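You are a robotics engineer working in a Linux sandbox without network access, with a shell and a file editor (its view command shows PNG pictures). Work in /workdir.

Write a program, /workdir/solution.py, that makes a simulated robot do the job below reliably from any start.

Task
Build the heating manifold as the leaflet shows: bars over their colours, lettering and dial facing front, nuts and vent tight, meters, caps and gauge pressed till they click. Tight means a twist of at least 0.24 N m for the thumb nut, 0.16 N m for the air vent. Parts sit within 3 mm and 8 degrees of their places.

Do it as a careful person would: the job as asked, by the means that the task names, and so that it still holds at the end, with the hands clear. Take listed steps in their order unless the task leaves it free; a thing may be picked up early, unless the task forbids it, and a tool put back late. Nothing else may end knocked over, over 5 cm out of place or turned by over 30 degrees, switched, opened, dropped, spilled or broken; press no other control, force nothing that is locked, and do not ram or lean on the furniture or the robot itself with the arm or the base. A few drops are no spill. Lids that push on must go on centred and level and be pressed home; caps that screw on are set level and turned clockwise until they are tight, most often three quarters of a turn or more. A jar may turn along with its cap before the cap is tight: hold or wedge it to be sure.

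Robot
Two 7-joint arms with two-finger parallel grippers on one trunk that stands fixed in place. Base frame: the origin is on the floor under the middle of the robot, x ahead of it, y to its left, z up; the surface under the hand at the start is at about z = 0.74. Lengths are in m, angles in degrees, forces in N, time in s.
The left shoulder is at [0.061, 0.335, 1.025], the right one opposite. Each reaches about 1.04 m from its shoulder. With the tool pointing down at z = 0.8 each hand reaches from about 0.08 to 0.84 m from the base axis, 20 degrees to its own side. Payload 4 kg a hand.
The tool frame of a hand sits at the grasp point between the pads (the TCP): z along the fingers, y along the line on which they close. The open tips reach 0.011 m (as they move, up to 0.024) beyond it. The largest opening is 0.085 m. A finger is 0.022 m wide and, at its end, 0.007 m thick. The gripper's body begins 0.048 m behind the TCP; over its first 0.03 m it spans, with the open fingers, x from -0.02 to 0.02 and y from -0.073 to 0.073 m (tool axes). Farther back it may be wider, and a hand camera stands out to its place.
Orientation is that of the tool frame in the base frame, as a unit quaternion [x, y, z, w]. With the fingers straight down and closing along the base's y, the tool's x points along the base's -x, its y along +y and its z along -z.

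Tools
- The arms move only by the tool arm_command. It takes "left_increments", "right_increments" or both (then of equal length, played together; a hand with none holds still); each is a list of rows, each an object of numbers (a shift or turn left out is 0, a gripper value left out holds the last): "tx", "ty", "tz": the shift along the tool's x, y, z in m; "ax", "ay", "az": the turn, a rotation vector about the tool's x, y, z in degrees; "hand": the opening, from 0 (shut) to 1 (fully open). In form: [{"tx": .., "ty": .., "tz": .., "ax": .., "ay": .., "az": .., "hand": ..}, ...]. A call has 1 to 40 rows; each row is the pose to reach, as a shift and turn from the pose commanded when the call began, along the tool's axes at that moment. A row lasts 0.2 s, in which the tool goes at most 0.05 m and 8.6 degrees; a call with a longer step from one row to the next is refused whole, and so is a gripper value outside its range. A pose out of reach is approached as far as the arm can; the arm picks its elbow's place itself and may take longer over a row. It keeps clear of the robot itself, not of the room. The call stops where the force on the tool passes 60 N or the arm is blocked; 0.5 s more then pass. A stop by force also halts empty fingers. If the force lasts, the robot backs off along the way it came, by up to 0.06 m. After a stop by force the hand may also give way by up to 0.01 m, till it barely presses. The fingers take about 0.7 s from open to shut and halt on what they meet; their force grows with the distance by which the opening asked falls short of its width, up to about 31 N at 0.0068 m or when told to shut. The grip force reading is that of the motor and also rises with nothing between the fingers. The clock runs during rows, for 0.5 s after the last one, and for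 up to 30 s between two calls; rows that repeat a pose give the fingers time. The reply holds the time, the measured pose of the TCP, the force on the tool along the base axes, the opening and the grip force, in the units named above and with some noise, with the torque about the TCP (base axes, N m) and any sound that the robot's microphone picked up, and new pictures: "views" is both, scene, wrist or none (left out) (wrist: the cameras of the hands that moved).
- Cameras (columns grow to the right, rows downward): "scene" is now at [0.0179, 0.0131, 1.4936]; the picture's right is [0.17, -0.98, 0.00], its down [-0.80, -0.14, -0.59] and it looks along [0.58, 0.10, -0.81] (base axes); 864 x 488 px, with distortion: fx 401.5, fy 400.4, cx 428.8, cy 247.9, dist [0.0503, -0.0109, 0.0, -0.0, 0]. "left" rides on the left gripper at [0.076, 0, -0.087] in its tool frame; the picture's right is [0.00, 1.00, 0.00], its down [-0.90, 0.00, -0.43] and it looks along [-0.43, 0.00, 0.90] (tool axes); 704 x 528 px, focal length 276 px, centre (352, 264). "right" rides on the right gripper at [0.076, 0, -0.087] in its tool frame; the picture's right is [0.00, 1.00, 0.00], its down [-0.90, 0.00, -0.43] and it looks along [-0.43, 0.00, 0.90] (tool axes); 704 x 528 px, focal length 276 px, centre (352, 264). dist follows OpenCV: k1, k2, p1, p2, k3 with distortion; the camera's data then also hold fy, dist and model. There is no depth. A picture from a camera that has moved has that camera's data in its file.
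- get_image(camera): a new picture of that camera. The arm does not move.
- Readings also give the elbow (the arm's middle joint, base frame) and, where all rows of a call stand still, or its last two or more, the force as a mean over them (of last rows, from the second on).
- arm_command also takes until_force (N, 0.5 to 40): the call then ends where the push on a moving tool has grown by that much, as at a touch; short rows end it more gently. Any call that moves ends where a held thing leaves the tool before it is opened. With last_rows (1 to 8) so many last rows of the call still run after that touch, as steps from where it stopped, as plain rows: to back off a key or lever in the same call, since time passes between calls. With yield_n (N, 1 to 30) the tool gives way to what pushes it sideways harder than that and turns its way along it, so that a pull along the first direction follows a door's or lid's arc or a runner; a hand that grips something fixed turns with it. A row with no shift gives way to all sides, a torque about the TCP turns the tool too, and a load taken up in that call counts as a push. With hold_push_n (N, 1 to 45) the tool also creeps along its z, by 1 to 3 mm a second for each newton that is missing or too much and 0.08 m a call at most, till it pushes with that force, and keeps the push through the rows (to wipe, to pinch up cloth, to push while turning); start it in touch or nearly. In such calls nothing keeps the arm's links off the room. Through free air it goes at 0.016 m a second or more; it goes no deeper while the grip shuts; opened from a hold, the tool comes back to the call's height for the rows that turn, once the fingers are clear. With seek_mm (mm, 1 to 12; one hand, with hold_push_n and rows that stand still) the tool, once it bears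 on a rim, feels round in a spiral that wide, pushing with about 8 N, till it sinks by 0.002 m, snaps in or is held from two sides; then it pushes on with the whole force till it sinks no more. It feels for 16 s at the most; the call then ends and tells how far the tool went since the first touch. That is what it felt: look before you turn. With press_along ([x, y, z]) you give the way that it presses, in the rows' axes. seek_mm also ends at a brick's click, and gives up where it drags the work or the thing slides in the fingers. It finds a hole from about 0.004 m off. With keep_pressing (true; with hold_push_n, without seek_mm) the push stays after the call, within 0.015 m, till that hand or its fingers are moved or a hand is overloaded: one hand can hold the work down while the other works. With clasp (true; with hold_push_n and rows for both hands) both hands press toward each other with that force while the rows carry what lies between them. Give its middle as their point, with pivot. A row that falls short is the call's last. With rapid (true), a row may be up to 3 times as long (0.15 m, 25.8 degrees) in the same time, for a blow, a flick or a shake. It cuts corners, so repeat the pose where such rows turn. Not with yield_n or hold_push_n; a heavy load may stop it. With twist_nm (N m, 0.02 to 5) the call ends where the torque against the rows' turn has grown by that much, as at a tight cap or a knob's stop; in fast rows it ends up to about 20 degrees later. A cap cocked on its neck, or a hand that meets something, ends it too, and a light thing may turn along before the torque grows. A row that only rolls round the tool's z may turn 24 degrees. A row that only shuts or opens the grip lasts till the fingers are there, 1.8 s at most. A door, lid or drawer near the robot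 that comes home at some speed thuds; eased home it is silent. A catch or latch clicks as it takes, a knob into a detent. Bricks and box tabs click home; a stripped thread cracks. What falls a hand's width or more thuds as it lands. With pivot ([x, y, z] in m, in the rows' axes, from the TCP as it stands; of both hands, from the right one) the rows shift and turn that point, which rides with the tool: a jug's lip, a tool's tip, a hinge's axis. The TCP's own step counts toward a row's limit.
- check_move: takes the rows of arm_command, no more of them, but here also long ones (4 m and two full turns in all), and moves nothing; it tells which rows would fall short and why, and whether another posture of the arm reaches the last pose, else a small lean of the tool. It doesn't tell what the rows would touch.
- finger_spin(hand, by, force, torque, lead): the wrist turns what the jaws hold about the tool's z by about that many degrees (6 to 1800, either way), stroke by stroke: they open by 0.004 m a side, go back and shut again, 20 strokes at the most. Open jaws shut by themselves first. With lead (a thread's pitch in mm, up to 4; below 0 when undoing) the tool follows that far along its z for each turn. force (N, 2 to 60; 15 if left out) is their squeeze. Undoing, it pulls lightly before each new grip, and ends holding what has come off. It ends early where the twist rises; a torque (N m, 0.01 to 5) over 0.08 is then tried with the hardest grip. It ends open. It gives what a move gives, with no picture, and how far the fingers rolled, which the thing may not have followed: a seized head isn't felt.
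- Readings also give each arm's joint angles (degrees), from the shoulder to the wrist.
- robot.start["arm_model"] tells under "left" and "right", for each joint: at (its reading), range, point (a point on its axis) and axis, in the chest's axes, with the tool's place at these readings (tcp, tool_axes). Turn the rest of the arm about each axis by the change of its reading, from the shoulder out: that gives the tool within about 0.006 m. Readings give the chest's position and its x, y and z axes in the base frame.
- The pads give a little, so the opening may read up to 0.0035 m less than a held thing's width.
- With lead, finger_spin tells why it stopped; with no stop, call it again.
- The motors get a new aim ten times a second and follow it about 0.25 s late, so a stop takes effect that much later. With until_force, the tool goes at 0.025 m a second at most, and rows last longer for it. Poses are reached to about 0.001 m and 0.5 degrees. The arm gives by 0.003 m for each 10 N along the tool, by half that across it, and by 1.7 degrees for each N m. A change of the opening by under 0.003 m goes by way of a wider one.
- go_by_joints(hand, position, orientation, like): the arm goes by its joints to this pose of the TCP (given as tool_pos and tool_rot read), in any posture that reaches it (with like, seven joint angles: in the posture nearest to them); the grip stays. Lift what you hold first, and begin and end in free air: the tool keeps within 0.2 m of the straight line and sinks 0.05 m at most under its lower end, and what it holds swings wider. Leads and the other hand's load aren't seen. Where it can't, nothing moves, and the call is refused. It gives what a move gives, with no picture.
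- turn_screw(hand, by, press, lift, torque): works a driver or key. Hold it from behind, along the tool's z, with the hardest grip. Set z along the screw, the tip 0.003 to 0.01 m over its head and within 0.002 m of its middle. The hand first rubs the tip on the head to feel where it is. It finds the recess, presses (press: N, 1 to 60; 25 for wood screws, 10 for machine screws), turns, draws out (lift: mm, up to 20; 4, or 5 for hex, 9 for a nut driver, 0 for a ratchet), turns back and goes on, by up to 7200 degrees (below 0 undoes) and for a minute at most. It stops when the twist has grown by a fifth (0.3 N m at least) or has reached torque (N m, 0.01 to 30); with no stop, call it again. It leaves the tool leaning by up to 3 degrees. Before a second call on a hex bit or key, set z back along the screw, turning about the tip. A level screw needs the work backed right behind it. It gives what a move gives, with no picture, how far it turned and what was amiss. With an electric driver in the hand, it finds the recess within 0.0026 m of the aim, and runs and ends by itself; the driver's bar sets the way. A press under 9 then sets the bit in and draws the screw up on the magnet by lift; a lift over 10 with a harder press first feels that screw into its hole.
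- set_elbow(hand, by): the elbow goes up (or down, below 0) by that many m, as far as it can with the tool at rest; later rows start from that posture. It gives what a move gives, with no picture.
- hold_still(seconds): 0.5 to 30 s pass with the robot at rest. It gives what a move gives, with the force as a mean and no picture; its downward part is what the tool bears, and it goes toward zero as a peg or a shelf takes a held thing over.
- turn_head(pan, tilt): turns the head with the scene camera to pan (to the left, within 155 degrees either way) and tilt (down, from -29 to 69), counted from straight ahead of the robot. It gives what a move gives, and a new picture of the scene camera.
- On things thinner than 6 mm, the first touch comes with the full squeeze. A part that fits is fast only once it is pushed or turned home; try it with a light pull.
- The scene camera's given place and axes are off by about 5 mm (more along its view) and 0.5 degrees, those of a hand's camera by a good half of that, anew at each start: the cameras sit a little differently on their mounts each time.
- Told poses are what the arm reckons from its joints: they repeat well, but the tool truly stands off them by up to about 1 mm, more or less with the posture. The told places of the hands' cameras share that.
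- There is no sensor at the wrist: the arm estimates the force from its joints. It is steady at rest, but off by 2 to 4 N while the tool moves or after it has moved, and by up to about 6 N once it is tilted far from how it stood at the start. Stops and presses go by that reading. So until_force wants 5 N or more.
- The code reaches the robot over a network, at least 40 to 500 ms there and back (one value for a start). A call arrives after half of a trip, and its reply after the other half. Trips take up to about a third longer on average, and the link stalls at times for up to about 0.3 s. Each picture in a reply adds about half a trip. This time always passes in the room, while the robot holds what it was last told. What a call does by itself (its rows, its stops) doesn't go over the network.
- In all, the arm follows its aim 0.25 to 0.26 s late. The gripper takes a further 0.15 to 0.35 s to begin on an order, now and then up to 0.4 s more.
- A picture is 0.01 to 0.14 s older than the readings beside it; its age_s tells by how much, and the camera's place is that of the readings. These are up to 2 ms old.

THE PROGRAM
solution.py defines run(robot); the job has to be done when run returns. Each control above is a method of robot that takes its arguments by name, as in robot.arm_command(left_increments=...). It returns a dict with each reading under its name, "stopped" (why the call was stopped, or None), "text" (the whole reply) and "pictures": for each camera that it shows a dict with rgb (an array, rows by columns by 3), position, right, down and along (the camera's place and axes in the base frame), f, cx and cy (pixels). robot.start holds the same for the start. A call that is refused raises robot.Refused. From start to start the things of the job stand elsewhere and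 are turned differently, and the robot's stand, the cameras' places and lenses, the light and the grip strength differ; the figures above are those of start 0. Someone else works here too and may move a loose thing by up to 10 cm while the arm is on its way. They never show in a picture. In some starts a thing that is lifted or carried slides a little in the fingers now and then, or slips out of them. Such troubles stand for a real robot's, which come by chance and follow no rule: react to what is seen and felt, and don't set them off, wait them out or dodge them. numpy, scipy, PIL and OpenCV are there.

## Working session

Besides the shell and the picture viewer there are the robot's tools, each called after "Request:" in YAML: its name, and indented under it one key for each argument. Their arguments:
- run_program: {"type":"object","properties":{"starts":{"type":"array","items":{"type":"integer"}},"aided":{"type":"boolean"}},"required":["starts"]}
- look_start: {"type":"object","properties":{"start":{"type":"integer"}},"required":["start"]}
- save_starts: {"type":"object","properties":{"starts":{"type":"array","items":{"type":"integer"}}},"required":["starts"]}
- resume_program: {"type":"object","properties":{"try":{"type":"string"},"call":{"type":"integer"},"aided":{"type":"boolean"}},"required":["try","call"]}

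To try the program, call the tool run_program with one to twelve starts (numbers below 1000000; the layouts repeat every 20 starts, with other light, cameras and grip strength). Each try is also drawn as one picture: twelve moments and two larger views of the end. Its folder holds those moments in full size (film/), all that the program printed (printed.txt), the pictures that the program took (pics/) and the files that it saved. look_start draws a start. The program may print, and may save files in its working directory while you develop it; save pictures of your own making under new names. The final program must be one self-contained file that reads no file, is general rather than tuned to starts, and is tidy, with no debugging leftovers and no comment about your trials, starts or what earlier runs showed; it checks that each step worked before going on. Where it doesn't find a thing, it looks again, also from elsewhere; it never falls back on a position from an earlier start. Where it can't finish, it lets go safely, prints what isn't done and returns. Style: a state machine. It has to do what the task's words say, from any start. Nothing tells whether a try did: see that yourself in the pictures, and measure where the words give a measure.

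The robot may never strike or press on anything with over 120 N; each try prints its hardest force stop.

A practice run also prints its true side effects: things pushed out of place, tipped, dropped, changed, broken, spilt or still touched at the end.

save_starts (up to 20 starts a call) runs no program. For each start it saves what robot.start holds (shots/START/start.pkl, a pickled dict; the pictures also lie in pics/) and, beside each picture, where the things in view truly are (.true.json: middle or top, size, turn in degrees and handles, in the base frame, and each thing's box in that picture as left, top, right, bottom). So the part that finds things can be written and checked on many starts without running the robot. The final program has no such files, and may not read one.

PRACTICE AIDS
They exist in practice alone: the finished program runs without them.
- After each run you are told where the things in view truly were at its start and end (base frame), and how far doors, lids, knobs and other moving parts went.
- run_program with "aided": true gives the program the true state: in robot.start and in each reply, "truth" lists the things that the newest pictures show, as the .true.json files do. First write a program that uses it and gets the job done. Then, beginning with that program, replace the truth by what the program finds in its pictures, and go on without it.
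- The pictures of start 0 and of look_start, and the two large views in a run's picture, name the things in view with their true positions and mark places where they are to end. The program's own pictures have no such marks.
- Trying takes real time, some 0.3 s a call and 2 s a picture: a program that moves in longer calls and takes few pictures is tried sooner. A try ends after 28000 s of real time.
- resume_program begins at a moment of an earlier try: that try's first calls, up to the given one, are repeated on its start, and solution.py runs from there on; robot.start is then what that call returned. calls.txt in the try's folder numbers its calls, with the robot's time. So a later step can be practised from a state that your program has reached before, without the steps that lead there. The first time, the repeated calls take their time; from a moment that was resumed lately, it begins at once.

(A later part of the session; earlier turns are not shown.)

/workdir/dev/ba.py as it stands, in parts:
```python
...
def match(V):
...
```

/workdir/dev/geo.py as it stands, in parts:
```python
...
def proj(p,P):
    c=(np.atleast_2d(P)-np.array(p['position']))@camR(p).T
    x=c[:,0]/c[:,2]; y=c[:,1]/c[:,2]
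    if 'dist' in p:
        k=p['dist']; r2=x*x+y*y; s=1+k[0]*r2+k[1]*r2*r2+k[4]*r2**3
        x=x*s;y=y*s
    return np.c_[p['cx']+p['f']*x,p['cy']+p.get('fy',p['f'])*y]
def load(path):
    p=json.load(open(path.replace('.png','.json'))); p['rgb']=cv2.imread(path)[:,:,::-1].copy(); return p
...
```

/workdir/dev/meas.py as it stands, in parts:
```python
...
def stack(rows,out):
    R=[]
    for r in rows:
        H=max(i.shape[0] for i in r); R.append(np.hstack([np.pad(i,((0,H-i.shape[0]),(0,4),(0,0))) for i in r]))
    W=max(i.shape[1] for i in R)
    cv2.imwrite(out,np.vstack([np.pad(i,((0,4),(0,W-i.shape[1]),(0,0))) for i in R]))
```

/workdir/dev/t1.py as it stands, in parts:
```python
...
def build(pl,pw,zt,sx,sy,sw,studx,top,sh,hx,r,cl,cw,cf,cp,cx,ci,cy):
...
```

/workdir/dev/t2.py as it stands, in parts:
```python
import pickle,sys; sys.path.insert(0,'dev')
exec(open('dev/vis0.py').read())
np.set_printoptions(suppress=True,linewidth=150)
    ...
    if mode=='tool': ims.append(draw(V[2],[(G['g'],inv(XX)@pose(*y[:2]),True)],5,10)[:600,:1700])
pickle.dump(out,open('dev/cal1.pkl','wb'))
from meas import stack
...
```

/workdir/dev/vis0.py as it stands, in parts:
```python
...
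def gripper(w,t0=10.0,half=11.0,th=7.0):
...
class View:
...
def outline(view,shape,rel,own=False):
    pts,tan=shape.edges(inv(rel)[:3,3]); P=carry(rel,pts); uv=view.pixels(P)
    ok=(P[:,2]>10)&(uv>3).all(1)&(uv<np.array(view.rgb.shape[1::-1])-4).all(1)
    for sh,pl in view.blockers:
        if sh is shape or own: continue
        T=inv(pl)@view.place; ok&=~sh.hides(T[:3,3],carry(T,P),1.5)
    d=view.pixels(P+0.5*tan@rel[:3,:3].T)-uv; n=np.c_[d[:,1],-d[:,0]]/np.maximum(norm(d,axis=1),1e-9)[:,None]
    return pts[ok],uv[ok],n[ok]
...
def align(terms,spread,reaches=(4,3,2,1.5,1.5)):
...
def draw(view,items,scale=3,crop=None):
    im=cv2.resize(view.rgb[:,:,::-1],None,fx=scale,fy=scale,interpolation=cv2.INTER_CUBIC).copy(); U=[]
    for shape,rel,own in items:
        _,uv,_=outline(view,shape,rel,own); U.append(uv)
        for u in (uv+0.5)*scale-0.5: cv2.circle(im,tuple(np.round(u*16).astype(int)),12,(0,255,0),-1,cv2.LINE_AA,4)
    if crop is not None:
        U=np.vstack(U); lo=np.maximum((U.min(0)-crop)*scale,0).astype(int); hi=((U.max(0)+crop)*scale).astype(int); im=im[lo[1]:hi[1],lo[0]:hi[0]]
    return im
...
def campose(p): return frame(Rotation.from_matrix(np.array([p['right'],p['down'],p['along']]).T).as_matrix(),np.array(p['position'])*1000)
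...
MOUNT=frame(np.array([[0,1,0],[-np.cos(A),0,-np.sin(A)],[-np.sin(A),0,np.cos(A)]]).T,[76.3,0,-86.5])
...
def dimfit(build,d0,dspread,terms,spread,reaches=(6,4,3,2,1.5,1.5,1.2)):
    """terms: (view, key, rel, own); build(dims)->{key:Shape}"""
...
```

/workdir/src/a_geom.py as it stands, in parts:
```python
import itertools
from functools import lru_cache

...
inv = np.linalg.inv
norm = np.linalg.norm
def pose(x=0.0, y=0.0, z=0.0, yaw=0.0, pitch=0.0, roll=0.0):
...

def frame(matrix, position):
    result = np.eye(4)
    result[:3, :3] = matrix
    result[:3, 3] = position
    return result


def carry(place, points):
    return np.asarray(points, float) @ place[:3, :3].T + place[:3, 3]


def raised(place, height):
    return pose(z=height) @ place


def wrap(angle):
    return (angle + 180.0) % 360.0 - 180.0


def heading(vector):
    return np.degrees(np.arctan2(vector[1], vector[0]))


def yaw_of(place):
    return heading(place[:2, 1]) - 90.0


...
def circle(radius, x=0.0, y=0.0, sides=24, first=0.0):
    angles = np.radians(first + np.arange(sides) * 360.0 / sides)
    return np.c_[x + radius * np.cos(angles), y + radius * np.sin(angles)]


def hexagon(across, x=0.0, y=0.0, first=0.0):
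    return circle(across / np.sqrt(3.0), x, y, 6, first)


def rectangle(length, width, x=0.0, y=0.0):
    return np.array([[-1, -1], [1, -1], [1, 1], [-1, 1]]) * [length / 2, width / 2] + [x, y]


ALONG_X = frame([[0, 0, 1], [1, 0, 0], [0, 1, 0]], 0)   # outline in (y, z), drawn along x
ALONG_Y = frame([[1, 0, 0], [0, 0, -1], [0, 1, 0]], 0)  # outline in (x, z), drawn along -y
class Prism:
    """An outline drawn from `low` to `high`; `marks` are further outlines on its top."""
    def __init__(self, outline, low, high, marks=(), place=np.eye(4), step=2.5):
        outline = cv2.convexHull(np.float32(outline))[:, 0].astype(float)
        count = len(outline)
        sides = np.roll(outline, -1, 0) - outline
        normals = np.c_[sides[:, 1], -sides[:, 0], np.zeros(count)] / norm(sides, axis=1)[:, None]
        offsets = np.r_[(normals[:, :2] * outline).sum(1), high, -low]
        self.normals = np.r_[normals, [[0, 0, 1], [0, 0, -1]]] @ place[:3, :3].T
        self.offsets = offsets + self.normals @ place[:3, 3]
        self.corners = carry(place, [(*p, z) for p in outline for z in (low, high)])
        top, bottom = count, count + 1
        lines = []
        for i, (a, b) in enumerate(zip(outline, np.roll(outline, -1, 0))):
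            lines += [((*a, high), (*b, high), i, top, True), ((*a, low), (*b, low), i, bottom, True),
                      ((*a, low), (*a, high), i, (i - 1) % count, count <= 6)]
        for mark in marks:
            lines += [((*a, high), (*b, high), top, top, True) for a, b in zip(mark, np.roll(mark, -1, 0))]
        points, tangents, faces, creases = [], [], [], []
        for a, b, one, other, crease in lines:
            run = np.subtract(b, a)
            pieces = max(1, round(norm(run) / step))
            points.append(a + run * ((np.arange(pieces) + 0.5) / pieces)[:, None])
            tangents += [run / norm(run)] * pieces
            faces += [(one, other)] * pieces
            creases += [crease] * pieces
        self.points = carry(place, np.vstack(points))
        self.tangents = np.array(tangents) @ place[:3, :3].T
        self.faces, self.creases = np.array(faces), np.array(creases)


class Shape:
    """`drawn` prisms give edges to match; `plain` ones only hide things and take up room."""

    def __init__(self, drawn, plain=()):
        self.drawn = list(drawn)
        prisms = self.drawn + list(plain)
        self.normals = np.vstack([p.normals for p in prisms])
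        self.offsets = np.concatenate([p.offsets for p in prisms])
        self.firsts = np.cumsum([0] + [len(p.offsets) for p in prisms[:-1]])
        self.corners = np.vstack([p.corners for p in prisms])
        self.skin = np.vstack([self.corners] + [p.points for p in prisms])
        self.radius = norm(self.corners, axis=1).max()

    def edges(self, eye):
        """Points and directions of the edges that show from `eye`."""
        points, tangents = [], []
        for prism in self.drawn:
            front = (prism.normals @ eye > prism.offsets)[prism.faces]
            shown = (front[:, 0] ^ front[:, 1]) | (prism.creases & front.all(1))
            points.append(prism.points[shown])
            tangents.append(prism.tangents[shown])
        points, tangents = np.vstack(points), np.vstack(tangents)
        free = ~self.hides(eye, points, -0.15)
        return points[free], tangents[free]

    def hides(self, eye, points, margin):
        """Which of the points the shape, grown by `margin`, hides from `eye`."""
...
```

View /workdir/dev/a.png

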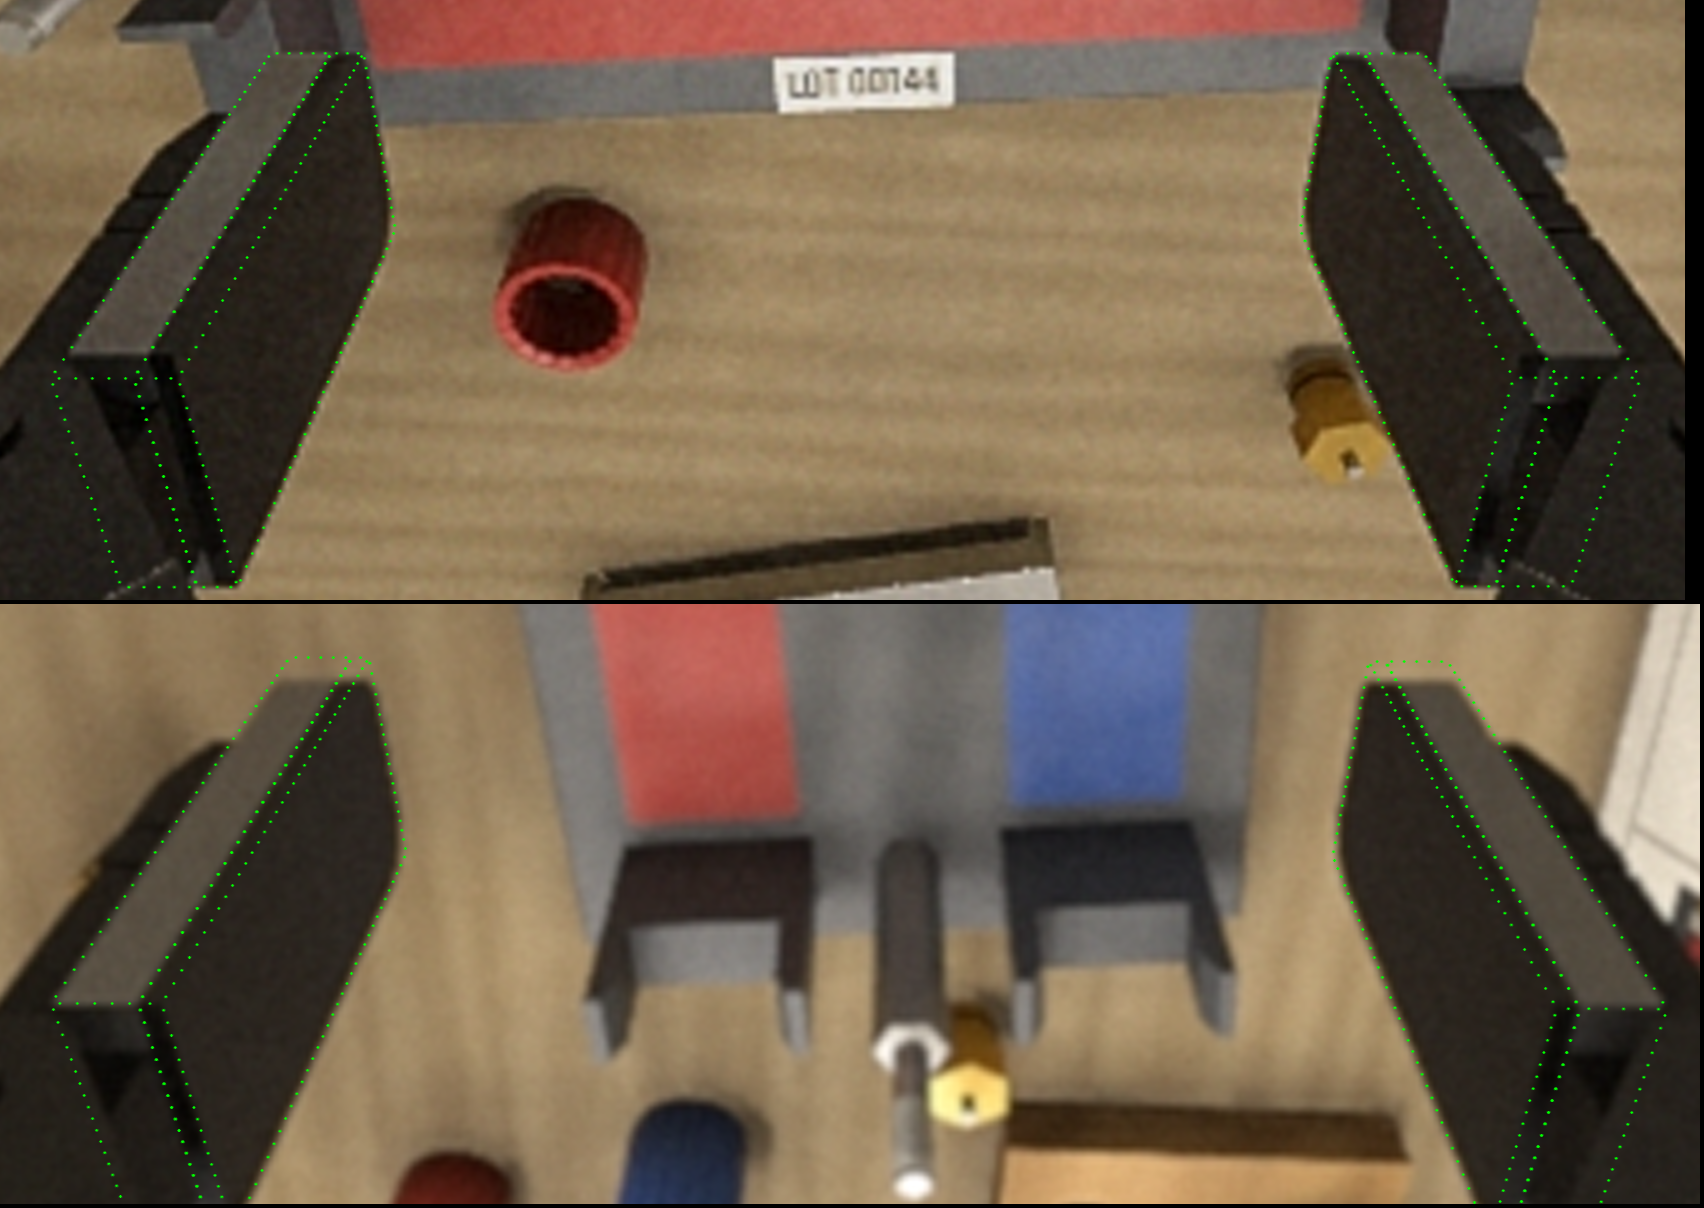

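```bash
cd /workdir && cat > dev/t3.py <<'EOF'
import pickle,sys,glob; sys.path.insert(0,'dev')
exec(open('dev/vis0.py').read())
from geo import load
from meas import stack
np.set_printoptions(suppress=True,linewidth=150)
C=pickle.load(open('dev/cal1.pkl','rb')); V=[]
G=gripper(85.2,8.5)
for f in sorted(glob.glob('runs/00[45]_start0/pics/*.png')):
    h=f[:-4].split('_')[-1]
    if h=='scene' or '000_' in f: continue
    p=load(f); T=campose(p)@inv(MOUNT); v=View(p,T@C[h,'cam'],[(G,T)]); v.name=f[5:8]+f.split('/')[-1][:5]; V.append(v)
def run(name,build,D,P,far=260,nshow=3,sc=4):
    S=build(**D)['s']; W=[v for v in V if norm(v.place[:3,3]-P[:3,3])<far and len(outline(v,S,inv(v.place)@P)[0])>0.6*len(S.edges(carry(inv(P),v.place[:3,3]))[0])]
    x0,q,m=align([(v,S,(lambda x,v=v:inv(v.place)@P@pose(x[0],x[1],0,x[2])),False) for v in W],[3,3,2])
    P=P@pose(x0[0],x0[1],0,x0[2])
    terms=[(v,'s',(lambda x,v=v,i=i:inv(v.place)@P@pose(x[0]+x[3+2*i],x[1]+x[4+2*i],0,x[2])),False) for i,v in enumerate(W)]
    print(name,len(W),np.round(x0,2))
    x,S=dimfit(build,D,2,terms,[2,2,2]+[.2,.2]*len(W),(4,3,2,1.5,1.5))
    k=np.argsort([norm(v.place[:3,3]-P[:3,3]) for v in W])[:nshow]
    return [draw(W[i],[(S['s'],terms[i][2](x),False)],sc,6)[:420,:1800] for i in k]
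def bar(L,w,z0,z1,zb,p1,p2,p3,p4,ro,ri,ro4,ri4,fl,fr):
    d=[Prism(rectangle(2*L,w),z0,z1,step=4)]
    for x,a,b in ((p1,ro,ri),(p2,ro,ri),(p3,ro,ri),(p4,ro4,ri4)): d.append(Prism(circle(a,x),z1,zb,[circle(b,x)]))
    for s in (1,-1): d.append(Prism(circle(fr,0,(z0+z1)/2),*sorted((s*L,s*fl)),place=ALONG_X))
    return {'s':Shape(d,[Prism(rectangle(312,28),30,58)])}
Db=dict(L=137,w=32,z0=28,z1=60,zb=72,p1=-78,p2=-28,p3=22,p4=76,ro=12.7,ri=9.3,ro4=11,ri4=6.6,fl=147,fr=20.5)
R=[]
run('blue',bar,Db,pose(666,449,740,-97),330);run('red',bar,dict(Db,ri=8.7),pose(738,440,740,-97),330)
run('strap',lambda L,w,h,t,r:{'s':Shape([Prism(rectangle(w,L),h-t,h,[circle(r)])])},dict(L=136,w=20,h=16,t=10,r=4.8),pose(464,347,740,85))
R.append(run('nut',lambda r,h,ri:{'s':Shape([Prism(circle(r),0,h,[circle(ri)])])},dict(r=15.8,h=18,ri=4.3),pose(437,448,740),nshow=1))
R[0]+=run('cap',lambda r,h:{'s':Shape([Prism(circle(r),0,h)])},dict(r=16.8,h=38),pose(561,-182,740),nshow=1,sc=3)
R[0]+=run('collar',lambda r,h,ri:{'s':Shape([Prism(circle(r),0,h,[circle(ri)])])},dict(r=16.8,h=24,ri=13.3),pose(493,-203,740),nshow=1,sc=3)
R[0]+=run('insert',lambda r,h0,h1,a:{'s':Shape([Prism(circle(r),0,h0),Prism(hexagon(a),h0,h1),Prism(circle(1.7,sides=8),h1,30)])},dict(r=8.8,h0=14,h1=24,a=20),pose(438,-70,740,133),nshow=2)
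def rack(L,W,z,dy,px,rh,a,h1,rt,ht,gr,gt,gz,gy,vr,v0,v1,pr,ph):
    d=[Prism(rectangle(L,W),2,z,[circle(rh,k*px,-dy) for k in (-1.5,-.5,.5)],step=4)]
    for k in (-1.5,-.5,.5): d+=[Prism(hexagon(a,k*px,dy,30),z,h1),Prism(circle(rt,k*px,dy),h1,ht)]
    d+=[Prism(circle(gr,1.5*px,gz,32),-dy-gt/2-gy,-dy+gt/2-gy,place=ALONG_Y),Prism(circle(vr,1.5*px,-dy),v0,v1),Prism(circle(pr,1.5*px,-dy,12),v1,ph)]
    return {'s':Shape(d)}
P=pose(732,-260,740,-93)@pose(30,-32)
R+=[[i] for i in run('rack',rack,dict(L=240,W=110,z=18,dy=32,px=60,rh=9,a=22,h1=26,rt=8,ht=66,gr=23,gt=22,gz=52,gy=0,vr=14.5,v0=26,v1=58,pr=3.5,ph=67),P,300,nshow=2,sc=2.5)]
stack(R,'dev/a.png')
EOF
python3 dev/t3.py
```

```text
blue 7 [-0.97  0.58 -0.36]
q 0.71 0.45 {'L': 135.26, 'w': 31.15, 'z0': 27.53, 'z1': 58.29, 'zb': 70.94, 'p1': -78.27, 'p2': -28.22, 'p3': 21.84, 'p4': 75.84, 'ro': 12.83, 'ri': 9.27, 'ro4': 11.31, 'ri4': 6.92, 'fl': 145.3, 'fr': 19.6}
red 7 [-0.75 -0.28 -0.38]
q 0.71 0.37 {'L': 136.41, 'w': 30.97, 'z0': 27.77, 'z1': 56.84, 'zb': 71.05, 'p1': -77.75, 'p2': -27.78, 'p3': 22.21, 'p4': 76.11, 'ro': 12.9, 'ri': 9.25, 'ro4': 11.19, 'ri4': 6.72, 'fl': 145.25, 'fr': 20.17}
strap 3 [ 0.5  -0.52 -0.17]
q 0.88 0.16 {'L': 134.67, 'w': 19.87, 'h': 15.58, 't': 10.21, 'r': 4.82}
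nut 3 [ 0.67  0.73 -0.32]
q 0.72 0.23 {'r': 15.45, 'h': 17.6, 'ri': 4.26}
cap 4 [1.33 1.33 0.14]
q 0.77 0.32 {'r': 16.79, 'h': 36.25}
collar 6 [0.15 0.79 0.25]
q 0.72 0.4 {'r': 16.77, 'h': 23.81, 'ri': 12.84}
insert 4 [ 0.01 -1.47  0.25]
q 0.4 0.78 {'r': 8.54, 'h0': 12.72, 'h1': 23.89, 'a': 19.9}
rack 8 [-0.85  0.68 -0.31]
q 0.66 0.34 {'L': 240.35, 'W': 110.26, 'z': 17.06, 'dy': 32.0, 'px': 60.09, 'rh': 9.48, 'a': 21.37, 'h1': 26.8, 'rt': 7.93, 'ht': 64.16, 'gr': 21.35, 'gt': 22.03, 'gz': 52.9, 'gy': -0.05, 'vr': 13.87, 'v0': 25.75, 'v1': 59.94, 'pr': 3.64, 'ph': 68.58}
```

View /workdir/dev/a.png

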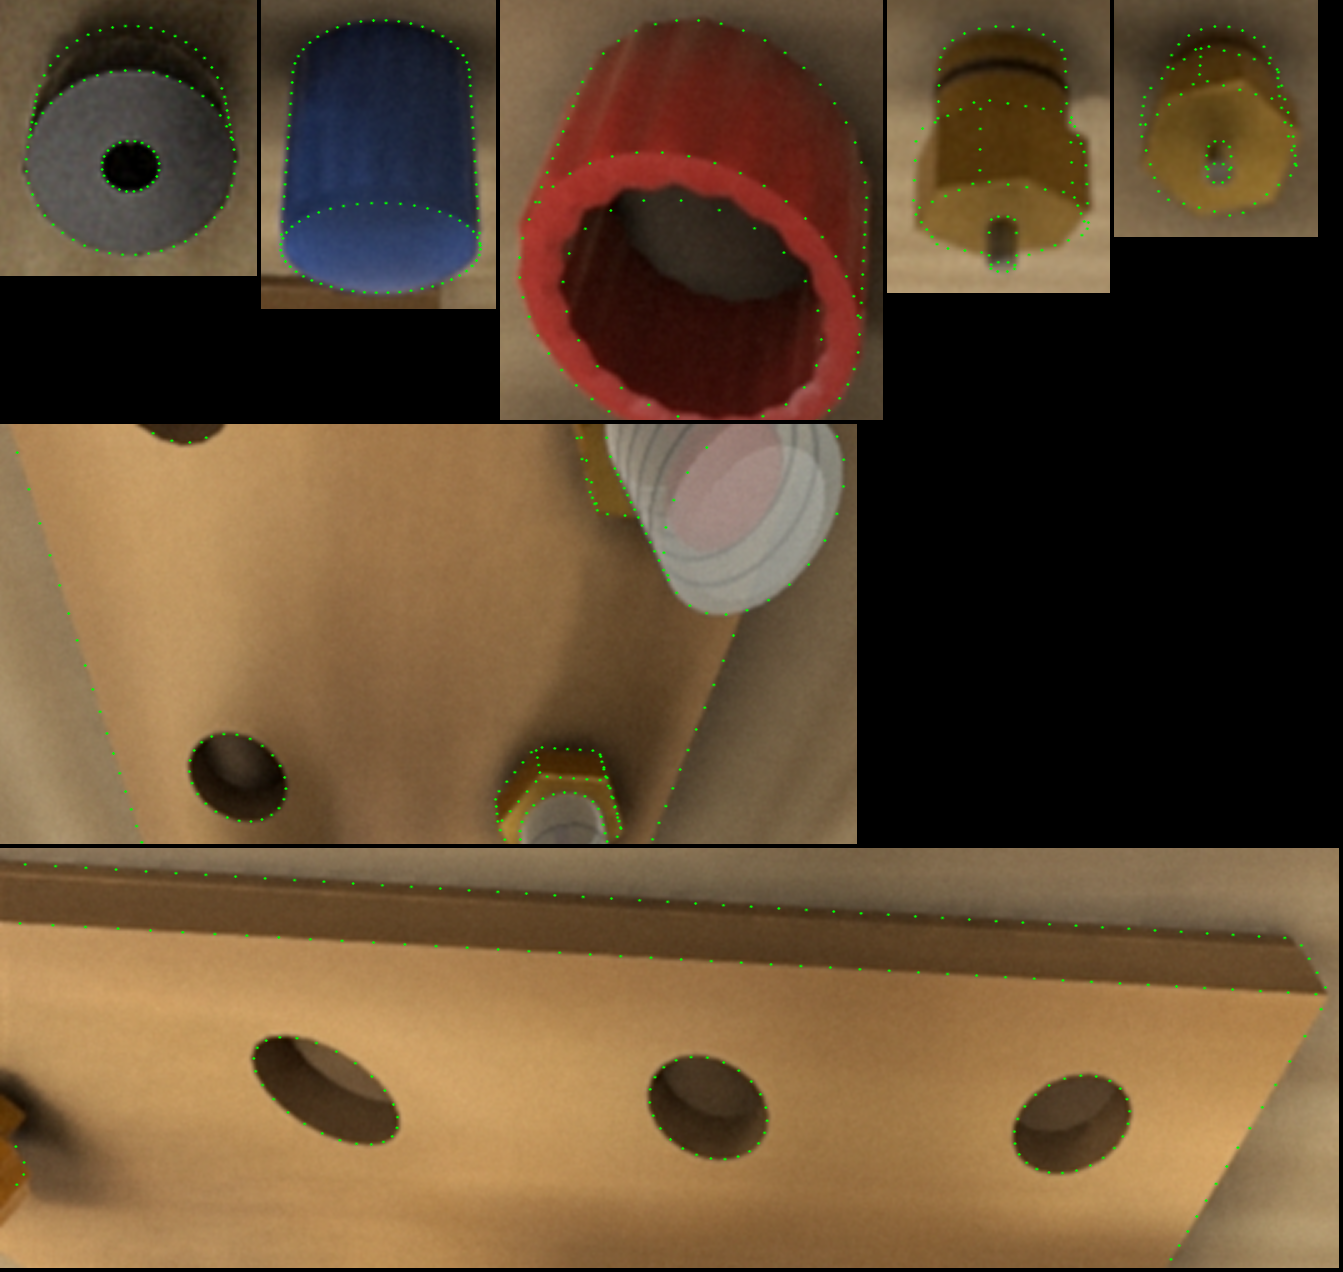

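```bash
cd /workdir
cat > dev/t4.py <<'EOF'
import sys; sys.path.insert(0,'dev')
from geo import *
from collections import defaultdict
np.set_printoptions(suppress=True,precision=2,linewidth=150)
D=defaultdict(list)
for i in range(20):
    T={}
    for c in ['scene','left','right']:
        for t in json.load(open(f'shots/{i}/pics/000_{c}.true.json'))['things']: T[(t['name'],tuple(t['centre']))]=t
    for c in ['scene','left','right']:
        p=load(f'shots/{i}/pics/000_{c}.png'); im=np.log(cv2.GaussianBlur(p['rgb'],(0,0),0.8).astype(float)+4)
        F=np.dstack([im[...,0]-im[...,1],im[...,2]-im[...,1],im.mean(2)])
        def get(P):
            uv=np.round(proj(p,np.array(P))).astype(int); ok=(uv[:,0]>0)&(uv[:,0]<F.shape[1])&(uv[:,1]>0)&(uv[:,1]<(488 if c=='scene' else 290))
            return F[uv[ok,1],uv[ok,0]]
        g=np.array([(x,y,.74) for x in np.arange(.28,.6,.01) for y in np.arange(-.4,.4,.01)]); s=get(g); ref=np.median(s,0)
        D['ref',c=='scene'].append(ref); D['table',c=='scene']+=list(s[::20]-ref)
        for (n,_),t in T.items():
            o=np.array(t['centre']); a=np.radians(t['yaw']); ex=np.array([np.cos(a),np.sin(a),0]); ey=np.array([-ex[1],ex[0],0]); o[2]=.74; z=np.array([0,0,1e-3])
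            pts={'manifold bracket':{'rs':[o-.045*ey+12*z],'bs':[o+.045*ey+12*z],'plate':[o+12*z]},'clamp strap':{'strap':[o+16*z+k*ey for k in(-.04,.04)]},'thumb nut':{'nut':[o+15*z+.008*ey]},
             'valve insert':{'insert':[o+18*z]},'blue valve cap':{'cap':[o+30*z]},'red lock collar':{'collar':[o+20*z+[0,.014,0]]},'red manifold bar':{'rbar':[o+55*z+.105*ex]},'blue manifold bar':{'bbar':[o+55*z+.105*ex]},
             'flow meter':{'rack':[o+17*z-.032*ey],'tube':[o+45*z]}}.get(n,{})
            for k,P in pts.items(): D[k,c=='scene']+=list(get(P)-ref)
for k in sorted(D):
    a=np.array(D[k])
    if len(a): print(k,len(a),'u',np.percentile(a[:,0],[5,20,50,80,95]),'v',np.percentile(a[:,1],[5,20,50,80,95]),'l',np.percentile(a[:,2],[5,20,50,80,95]))
EOF
python3 dev/t4.py
```

```text
('bbar', True) 20 u [-0.5  -0.48 -0.46 -0.36 -0.14] v [0.68 0.76 0.79 0.81 0.81] l [-0.74 -0.36 -0.25 -0.19 -0.15]
('bs', False) 25 u [-0.43 -0.42 -0.39 -0.34 -0.33] v [0.64 0.64 0.7  0.72 0.74] l [-0.14 -0.07 -0.02  0.03  0.06]
('bs', True) 20 u [-0.43 -0.42 -0.4  -0.38 -0.35] v [0.67 0.71 0.74 0.76 0.77] l [-0.12 -0.08 -0.06 -0.03  0.02]
('cap', False) 29 u [-0.48 -0.47 -0.43 -0.39 -0.34] v [0.64 0.69 0.72 0.76 0.79] l [-0.33 -0.26 -0.16 -0.11 -0.07]
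('cap', True) 20 u [-0.52 -0.49 -0.43 -0.38 -0.35] v [0.67 0.71 0.76 0.8  0.82] l [-0.31 -0.28 -0.22 -0.09 -0.06]
('collar', False) 60 u [0.27 0.44 0.64 0.91 1.  ] v [-0.11 -0.04  0.08  0.13  0.17] l [-1.7  -1.11 -0.6  -0.36 -0.2 ]
('collar', True) 60 u [0.03 0.25 0.56 0.85 1.05] v [-0.12 -0.06  0.04  0.08  0.12] l [-1.6  -1.09 -0.75 -0.44  0.03]
('insert', False) 34 u [-0.05  0.05  0.07  0.09  0.12] v [-0.55 -0.51 -0.46 -0.34 -0.17] l [-0.42 -0.29 -0.13  0.05  0.32]
('insert', True) 60 u [-0.01  0.01  0.09  0.13  0.19] v [-0.74 -0.52 -0.4  -0.05  0.02] l [-0.89 -0.51 -0.31 -0.09  0.05]
('nut', False) 46 u [-0.12 -0.11 -0.09 -0.08 -0.04] v [0.07 0.2  0.21 0.23 0.25] l [-1.84 -1.09 -0.96 -0.82 -0.54]
('nut', True) 40 u [-0.11 -0.09 -0.05 -0.02  0.01] v [0.02 0.05 0.15 0.22 0.24] l [-1.4  -1.25 -0.94 -0.48 -0.19]
('plate', False) 31 u [-0.15 -0.14 -0.14 -0.13 -0.13] v [0.24 0.25 0.26 0.26 0.27] l [-0.19 -0.15 -0.11 -0.07  0.01]
('plate', True) 20 u [-0.15 -0.15 -0.14 -0.14 -0.13] v [0.26 0.26 0.27 0.28 0.29] l [-0.21 -0.16 -0.13 -0.09 -0.07]
('rack', True) 40 u [0.07 0.1  0.12 0.13 0.14] v [-0.22 -0.21 -0.19 -0.17 -0.06] l [-0.25 -0.11 -0.04  0.03  0.13]
('rbar', True) 20 u [-0.08  0.3   0.79  0.83  0.87] v [0.08 0.12 0.13 0.16 0.18] l [-1.26 -0.39 -0.32 -0.22 -0.14]
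('ref', False) 40 u [0.07 0.12 0.14 0.17 0.19] v [-0.34 -0.32 -0.29 -0.27 -0.22] l [4.82 4.91 4.99 5.08 5.13]
('ref', True) 20 u [0.09 0.13 0.16 0.18 0.21] v [-0.35 -0.33 -0.31 -0.28 -0.24] l [4.63 4.71 4.77 4.89 4.94]
('rs', False) 35 u [0.45 0.6  0.66 0.69 0.72] v [0.12 0.13 0.15 0.17 0.19] l [-0.21 -0.17 -0.12 -0.09 -0.01]
('rs', True) 20 u [0.58 0.63 0.69 0.71 0.74] v [0.14 0.15 0.16 0.16 0.18] l [-0.22 -0.2  -0.14 -0.1  -0.07]
('strap', False) 103 u [-0.15 -0.11 -0.1  -0.1  -0.09] v [0.15 0.17 0.19 0.22 0.29] l [-0.11 -0.03  0.08  0.33  0.49]
('strap', True) 80 u [-0.12 -0.11 -0.1  -0.04 -0.01] v [0.02 0.09 0.18 0.2  0.21] l [-0.27 -0.1   0.01  0.15  0.26]
('table', False) 4145 u [-0.14 -0.01  0.    0.01  0.05] v [-0.04 -0.02  0.    0.04  0.27] l [-0.47 -0.18  0.    0.09  0.14]
('table', True) 2560 u [-0.14 -0.01 -0.    0.01  0.04] v [-0.03 -0.01  0.    0.03  0.27] l [-0.44 -0.14  0.02  0.1   0.15]
('tube', True) 40 u [-0.08 -0.04 -0.01  0.01  0.07] v [-0.03  0.04  0.13  0.16  0.18] l [-1.55 -0.23 -0.07 -0.    0.09]
```

```bash
cd /workdir && python3 - <<'EOF'
s=open('src/a_geom.py').read()
s=s.replace('''        self.faces, self.creases = np.array(faces), np.array(creases)

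''','''        self.faces, self.creases = np.array(faces), np.array(creases)

    def moved(self, place):
        other = copy.copy(self)
        other.normals = self.normals @ place[:3, :3].T
        other.offsets = self.offsets + other.normals @ place[:3, 3]
        other.corners, other.points = carry(place, self.corners), carry(place, self.points)
        other.tangents = self.tangents @ place[:3, :3].T
        return other

''')
s=s.replace('''        self.drawn = list(drawn)
        prisms = self.drawn + list(plain)
''','''        self.drawn, self.plain = list(drawn), list(plain)
        prisms = self.drawn + self.plain
''')
s=s.replace('''    def edges(self, eye):''','''    def joined(self, other, place):
        return Shape(self.drawn + [p.moved(place) for p in other.drawn],
                     self.plain + [p.moved(place) for p in other.plain])

    def edges(self, eye):''')
s=s.replace('import itertools\n','import copy\nimport itertools\n')
open('src/a_geom.py','w').write(s)
EOF
cat > src/b_parts.py <<'EOF'
# ----------------------------------------------------------------------------
# The parts of the kit and the gripper
# ----------------------------------------------------------------------------

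BENCH_Z = 740.0          # about; measured once the bracket is found
ROW_Y = 45.0             # the bars lie this far before and behind the bracket's middle
STUD_X = 125.0
PORT_X = (-78.0, -28.0, 22.0, 76.0)
CRADLE_Z = 39.6          # the bars' underside above the bench
BAR_SIDE = 32.0
STAND_Z = 27.8           # the same on their stand
RACK_Z = 5.0             # floor of the rack's holes


def bracket_shape():
    stripes = [rectangle(220.3, 40.3, 0, side * ROW_Y) for side in (1, -1)]
    prisms = [Prism(rectangle(298.5, 162.8), 2.5, 12, stripes, step=4)]
    for x in (STUD_X, -STUD_X):
        prisms += [Prism(circle(3.8, x, sides=12), 67.5, 97.7), Prism(hexagon(13.8, x, first=30), 12, 67.5)]
        for y in (ROW_Y, -ROW_Y):
            outlines = [rectangle(45.8, CRADLE_Z - 12, y, (CRADLE_Z + 12) / 2)]
            post = np.array([(16.5, 12), (22.9, 12), (22.9, 60), (19.9, 60), (16.5, 50)])
            outlines += [post * [side, 1] + [y, 0] for side in (1, -1)]
            prisms += [Prism(outline, x - 8.9, x + 8.9, place=ALONG_X, step=4) for outline in outlines]
    return Shape(prisms)


def bar_shape():
    prisms = [Prism(rectangle(272, 31.2), 0, 30.8, step=5)]
    for x, (outer, inner) in zip(PORT_X, [(12.9, 9.25)] * 3 + [(11.25, 6.8)]):
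        prisms.append(Prism(circle(outer, x), 30.8, 43.3, [circle(inner, x)]))
    for side in (1, -1):
        prisms.append(Prism(circle(20, 0, 15.8, 16), *sorted((side * 136, side * 145.4)), place=ALONG_X, step=6))
    return Shape(prisms, [Prism(rectangle(312, 26), 3, 28, step=12), Prism(rectangle(116, 16, -28), -20, 0, step=12)])


def gripper_tip(width):
    """How far the finger tips reach beyond the TCP at this opening."""
    return np.sqrt(57.15 ** 2 - (width / 2 - 5.4) ** 2) - 33.8


@lru_cache(maxsize=None)
def gripper_shape(width):
    tip, y = gripper_tip(width), width / 2
    prisms = [Prism(rectangle(40, 80), -100, -47, step=12), Prism(circle(42, sides=8), -260, -97, step=30),
              Prism(rectangle(36, 32, 82), -120, -81, step=12), Prism(rectangle(70, 110, 45), -220, -128, step=30)]
    for side in (1, -1):
        for half, outline in ((11, [(y, tip), (y + 7, tip), (y + 7, tip - 38), (y, tip - 38)]),
                              (8, [(y + 7, tip - 6), (y + 13, tip - 6), (y + 13, tip - 42), (y + 7, tip - 42)]),
                              (14, [(y, tip - 37), (y + 14, tip - 38), (y + 31, tip - 45), (69, tip - 100), (y, -70)]),
                              (19.5, [(y + 1, tip - 44), (y + 12, tip - 44), (22, -85), (6, -85)])):
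            prisms.append(Prism(np.array(outline) * [side, 1], -half, half, place=ALONG_X, step=8))
    return Shape([], prisms)


BRACKET_SHAPE = bracket_shape()
BAR_SHAPE = bar_shape()


EOF
cat > src/c_vision.py <<'EOF'
# ----------------------------------------------------------------------------
# Pictures, and matching shapes to their edges
# ----------------------------------------------------------------------------

def sample(image, pixels):
    pixels = np.float32(pixels)
    return cv2.remap(image, pixels[..., 0], pixels[..., 1], cv2.INTER_LINEAR, borderMode=cv2.BORDER_CONSTANT)


def camera_place(picture):
    axes = Rotation.from_matrix(np.array([picture["right"], picture["down"], picture["along"]]).T)
    return frame(axes.as_matrix(), 1000 * np.array(picture["position"]))


class View:
    """A picture, the place of its camera, and the shapes known to stand in the way."""

    def __init__(self, picture, place, tool=None, blockers=()):
        self.rgb = np.ascontiguousarray(picture["rgb"], np.uint8)
        self.place, self.tool, self.blockers = place, tool, list(blockers)
        self.focal = np.array([picture["f"], picture.get("fy", picture["f"])])
        self.centre = np.array([picture["cx"], picture["cy"]]) - 0.5
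        self.dist = np.array(picture.get("dist", np.zeros(5)), float)
        self.size = np.array(self.rgb.shape[1::-1])
        self.lab = cv2.GaussianBlur(cv2.cvtColor(np.float32(self.rgb) / 255, cv2.COLOR_RGB2Lab), (0, 0), 0.6)
        logs = np.log(cv2.GaussianBlur(np.float32(self.rgb), (0, 0), 0.7) + 4)
        self.tints = np.dstack([logs[..., 0] - logs[..., 1], logs[..., 2] - logs[..., 1], logs.mean(2)])

    def pixels(self, points):
        """Pixels of points given in the camera's frame."""
        flat = points[..., :2] / np.maximum(points[..., 2:], 1.0)
        if self.dist.any():
            r2 = np.minimum((flat ** 2).sum(-1, keepdims=True), 4.0)
            flat = flat * (1 + r2 * (self.dist[0] + r2 * (self.dist[1] + r2 * self.dist[4])))
        return self.centre + self.focal * flat

    def sees(self, points, blockers=()):
        """Pixels of points given in the camera's frame, and which of them are in plain sight."""
        pixels = self.pixels(points)
        shown = (points[:, 2] > 10) & (pixels > 3).all(1) & (pixels < self.size - 4).all(1)
        for shape, place in self.blockers + list(blockers):
            relative = inv(place) @ self.place
            shown[shown] = ~shape.hides(relative[:3, 3], carry(relative, points[shown]), 1.0)
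        return pixels, shown

    def outline(self, shape, relative, blockers=()):
        """The visible edge points of a shape at `relative` to the camera, their pixels and normals."""
        points, tangents = shape.edges(inv(relative)[:3, 3])
        pixels, shown = self.sees(carry(relative, points), blockers)
        points, tangents, pixels = points[shown], tangents[shown], pixels[shown]
        run = self.pixels(carry(relative, points + 0.5 * tangents)) - pixels
        return points, pixels, run[:, ::-1] * [1, -1] / np.maximum(norm(run, axis=1), 1e-9)[:, None]

    def nearest_edges(self, pixels, normals, reach):
        """How far along each normal the picture has an edge, and how clear it is (0 to 1)."""
        steps = np.arange(-reach - 1, reach + 1.01, 0.5)
        profile = sample(self.lab, pixels[:, None] + steps[None, :, None] * normals[:, None])
        slope = norm(profile[:, 2:] - profile[:, :-2], axis=2)
        middle, steps = slope[:, 1:-1], steps[2:-2]
        peak = (middle >= slope[:, :-2]) & (middle >= slope[:, 2:])
        best = np.argmax(peak * middle * np.exp(-(steps / reach) ** 2), 1)
        rows = np.arange(len(best))
        a, b, c = slope[rows, best], slope[rows, best + 1], slope[rows, best + 2]
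        offsets = steps[best] + 0.25 * (a - c) / np.minimum(a - 2 * b + c, -1e-6)
        return np.clip(offsets, -reach, reach), peak[rows, best] * b * b / (b * b + 9)


def align(shape, terms, spread, reaches=(4, 3, 2, 1.5, 1.5), blockers=()):
    """Fit unknowns x so that the shape's edges lie on those of the pictures.

    Each term is a view and a function of x that gives the shape's pose in its camera's frame.
    Returns x and the share of the edges that found a match.
    """
    x, weights = np.zeros(len(spread)), 1 / np.array(spread, float) ** 2
    for reach in reaches:
        slopes, offsets, clear = [], [], []
        for view, relative in terms:
            points, pixels, normals = view.outline(shape, relative(x), blockers)
            if len(points):
                offset, clearness = view.nearest_edges(pixels, normals, reach)
                shifts = [view.pixels(carry(relative(x + 0.01 * unit), points)) - pixels for unit in np.eye(len(x))]
                slopes.append((np.array(shifts) * normals).sum(2).T / 0.01)
                offsets.append(offset)
                clear.append(clearness)
        if sum(map(len, offsets)) < 12:
            return x, 0.0
        slopes, offsets, clear = np.vstack(slopes), np.concatenate(offsets), np.concatenate(clear)
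        step = np.zeros(len(x))
        for _ in range(6):
            weighted = slopes.T * (clear / (1 + ((offsets - slopes @ step) / (0.3 * reach)) ** 2))
            step = np.linalg.solve(weighted @ slopes + np.diag(weights), weighted @ offsets - weights * x)
        x = x + step
    return x, np.mean(clear * (np.abs(offsets - slopes @ step) < 1.2))


EOF
cat > src/d_arm.py <<'EOF'
# ----------------------------------------------------------------------------
# The arms
# ----------------------------------------------------------------------------

DOWN = pose(pitch=180)   # fingers down; at yaw 0 the hand camera is on the robot's side
MOUNT = pose(76.3, 0, -86.5, pitch=-25.5) @ pose(yaw=90)   # the hand camera in the tool frame, as told
FULL_OPENING = 85.0
FARTHEST, NEAREST = 722.0, 270.0   # of the wrist from the shoulder
CRUISE = 215.0                     # TCP above the bench, clear of the finished manifold


class Setback(Exception):
    """A step did not go as planned."""


def tool_pose(x, y, z, yaw, lean=0.0, roll=0.0):
    """With a lean above 0 the fingers point away from the camera's side."""
    return pose(x, y, z, yaw, -lean, roll) @ DOWN


class Arm:
    def __init__(self, robot, side):
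        self.robot, self.side = robot, side
        self.sign = 1 if side == "left" else -1
        model = robot.start["arm_model"][side]
        chest = frame(np.array(robot.start["chest axes"]).T, 1000 * np.array(robot.start["chest position"]))
        self.shoulder, elbow, wrist, tcp = carry(chest, 1000 * np.array([*model["point"][1::2], model["tcp"]]))
        self.upper, self.fore, self.hand = norm(elbow - self.shoulder), norm(wrist - elbow), norm(tcp - wrist)
        self.mount = MOUNT
        self.parked = False
        self.read(robot.start)

    def read(self, reply):
        self.reply = reply
        rotation = Rotation.from_quat(reply[self.side + "_tool_rot"])
        self.tool = frame(rotation.as_matrix(), 1000 * np.array(reply[self.side + "_tool_pos"]))
        self.width = 1000 * reply[self.side + "_gripper_width"]
        self.joints = reply[self.side + "_joint angles"]
        return reply

    def call(self, control, **arguments):
        try:
            return self.read(getattr(self.robot, control)(**arguments))
        except self.robot.Refused as refusal:
            raise Setback(f"{control} was refused: {refusal}")

    def view(self):
        """The hand camera's picture of the last reply."""
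        picture = self.reply["pictures"][self.side]
        tool = frame((camera_place(picture) @ inv(MOUNT))[:3, :3], self.tool[:3, 3])
        return View(picture, tool @ self.mount, tool, [(gripper_shape(round(self.width)), tool)])

    # -- reach

    def wrist(self, tool):
        return tool[:3, 3] - self.hand * tool[:3, 2] - self.shoulder

    def winding(self, tool):
        """The hand's yaw from the arm's plane, 0 to 360; the last joint's stop lies at 0."""
        return (yaw_of(tool) - heading(self.wrist(tool))) % 360

    def within_reach(self, tool, about=None):
        """The pose tilted about a point (the TCP) just enough to be reached, and that tilt."""
        about = tool[:3, 3] if about is None else about
        outward = pose(*about, heading(about - self.shoulder))
        for tilt in np.arange(0, 50, 0.25):
            tilted = outward @ pose(pitch=-tilt) @ inv(outward) @ tool
            if norm(self.wrist(tilted)) <= FARTHEST:
                break
        return tilted, tilt

    # -- motion

    def follow(self, poses, opening=None, **options):
        """Go through the poses, one row each."""
        while poses:
            rows = []
            for tool in poses[:40]:
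                step = inv(self.tool) @ tool
                turn = Rotation.from_matrix(step[:3, :3]).as_rotvec(degrees=True)
                if norm(turn) > 160:
                    break
                rows.append(dict(zip(("tx", "ty", "tz", "ax", "ay", "az"), map(float, [*step[:3, 3] / 1000, *turn]))))
                if opening is not None:
                    rows[-1]["hand"] = float(opening / FULL_OPENING)
            poses = poses[len(rows):]
            extras = {key: value for key, value in options.items() if key != "views" or not poses}
            self.parked = False
            if self.call("arm_command", **{self.side + "_increments": rows}, **extras)["stopped"]:
                break
        return self.reply

    def course(self, stops, speed):
        """Poses from here through the stops (x, y, z, yaw, lean, roll), easing in and out of each leg."""
        here = self.coordinates(self.tool, 180 - self.sign * self.joints[6])
        poses = []
        for stop in stops:
            change = stop - here
            rows = max(norm(change[:3]) / speed, norm(change[3:]) / 7.0)
            if rows > 0.02 or not poses and stop is stops[-1]:
                paces = np.ones(int(np.ceil(rows + 0.8)))
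                paces[[0, -1]] = 0.6
                poses += [tool_pose(*(here + share * change)) for share in np.cumsum(paces) / paces.sum()]
            here = stop
        return poses

    def coordinates(self, tool, winding=None):
        """x, y, z, yaw, lean and roll of a pose, with the yaw counted so as not to cross the joint's stop."""
        yaw, pitch, roll = Rotation.from_matrix((tool @ DOWN)[:3, :3]).as_euler("ZYX", degrees=True)
        near = heading(self.wrist(tool)) + (self.winding(tool) if winding is None else winding)
        return np.array([*tool[:3, 3], near + wrap(yaw - near), -pitch, roll])

    def travel(self, target, height, speed=42.0, via=None, **options):
        """Up to `height`, across and down to the target, tilting where the reach asks for it."""
        here, there = self.coordinates(self.tool, 180 - self.sign * self.joints[6]), self.coordinates(target)
        stops = [np.r_[here[:2], max(height, here[2]), here[3:]]]
        if via is not None:
            stops += [np.r_[via, height, here[3:]], np.r_[via, height, there[3:]]]
        stops += [np.r_[there[:2], max(height, there[2]), there[3:]], there]
        poses = [self.within_reach(tool)[0] for tool in self.course(stops, speed)]
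        return self.expect_free(self.follow(self.thinned(poses), **options))

    def thinned(self, poses):
        """The same way with a further row wherever a step is too long for one."""
        result = [self.tool]
        for tool in poses:
            last = result[-1]
            turn = Rotation.from_matrix(last[:3, :3].T @ tool[:3, :3]).as_rotvec()
            count = int(max(np.degrees(norm(turn)) / 8.0, norm(tool[:3, 3] - last[:3, 3]) / 46.0)) + 1
            result += [frame(last[:3, :3] @ Rotation.from_rotvec(turn * k / count).as_matrix(),
                             last[:3, 3] + (tool[:3, 3] - last[:3, 3]) * k / count) for k in range(1, count + 1)]
        return result[1:]

    def line(self, target, speed=20.0, **options):
        """Straight to the target."""
        here = self.coordinates(self.tool, 180 - self.sign * self.joints[6])
        there = self.coordinates(target)
        there[3] = here[3] + wrap(there[3] - here[3])
        return self.follow(self.course([there], speed), **options)

    @staticmethod
    def expect_free(reply):
        if reply["stopped"]:
            raise Setback(reply["stopped"])
        return reply

    def grip(self, opening, **options):
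        return self.follow([self.tool], opening, **options)

    def raise_elbow(self):
        """Bring the elbow back above the line from shoulder to wrist, away from walls."""
        if abs(self.joints[2]) < 20:
            return
        wrist = self.wrist(self.tool)
        reach = norm(wrist)
        bend = np.degrees(np.arccos((reach ** 2 - self.upper ** 2 - self.fore ** 2) / (2 * self.upper * self.fore)))
        lift = np.degrees(np.arccos(wrist[2] / reach)
                          - np.arccos((reach ** 2 + self.upper ** 2 - self.fore ** 2) / (2 * reach * self.upper)))
        like = [-self.sign * heading(wrist), lift, 0, bend, 0, 180 - lift - bend,
                self.sign * (180 - self.winding(self.tool))]
        self.call("go_by_joints", hand=self.side, position=(self.tool[:3, 3] / 1000).tolist(),
                  orientation=Rotation.from_matrix(self.tool[:3, :3]).as_quat().tolist(), like=list(map(float, like)))

    def park(self, **options):
        """Wait high at the arm's own side, with open fingers."""
        if options or not self.parked:
            rest = tool_pose(390, self.sign * 390, BENCH_Z + 300, 180)
            self.travel(rest, BENCH_Z + CRUISE + 30, opening=FULL_OPENING, **options)
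            self.parked = True


EOF
cat src/a_geom.py src/b_parts.py src/c_vision.py src/d_arm.py > solution.py && cat >> solution.py <<'EOF'
import pickle
def run(robot):
    L=[]
    A={s:Arm(robot,s) for s in ('left','right')}
    def keep(a,tag):
        p=dict(a.reply['pictures'][a.side]); L.append((tag,a.side,p,a.tool.copy(),a.width,a.reply.get('truth')))
        print(tag,a.side,a.reply['time_s'],a.joints)
    for a in A.values():
        a.park(views='wrist'); keep(a,'park'); a.raise_elbow()
    r=robot.turn_head(pan=0,tilt=52); L.append(('scene','scene',r['pictures']['scene'],None,None,r['truth']))
    b=[t for t in r['truth']+robot.start['truth'] if t['name']=='manifold bracket'][0]; B=np.array(b['centre'])*1000
    for a in A.values():
        a.travel(tool_pose(720,a.sign*270,990,180,-15),990,views='wrist'); keep(a,'back')
        az=heading(B-a.shoulder)
        for rel,lean in ((60,0),(120,20),(180,-20),(240,20),(300,0)):
            T=tool_pose(B[0],B[1],B[2]-15,az+rel,lean)
            T=T@pose(-(-20 if lean<0 else 0),0,-160)
            T=a.within_reach(T)[0]
            a.travel(T,900,views='wrist'); keep(a,'cal')
        a.park()
    pickle.dump(L,open('survey.pkl','wb'))
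    if abs(B[0]-616)<2:
        a=A['right']
        for k in range(4):
            T=tool_pose(500+20*k,-200+15*k,880,90+20*k); a.travel(T,930); e=[np.round(a.tool[:3,3]-T[:3,3],1)]
            for j in range(2): a.call('hold_still',seconds=0.5); e.append(np.round(a.tool[:3,3]-T[:3,3],1))
            for j in range(3): T=raised(T,-10); a.line(T); e.append(np.round(a.tool[:3,3]-T[:3,3],1))
            for j in range(3): a.line(T); e.append(np.round(a.tool[:3,3]-T[:3,3],1))
            print(*e)
        a.travel(tool_pose(400,-300,790,90),930); a.grip(0); print(a.width)
        for k in range(2):
            r=a.line(tool_pose(400,-300,755,90),3,until_force=6); print(r['stopped'],a.tool[:3,3],r['right_ft_force'])
            a.line(tool_pose(400,-300,772,90))
        a.park()
EOF
```

```text
(no output)
```

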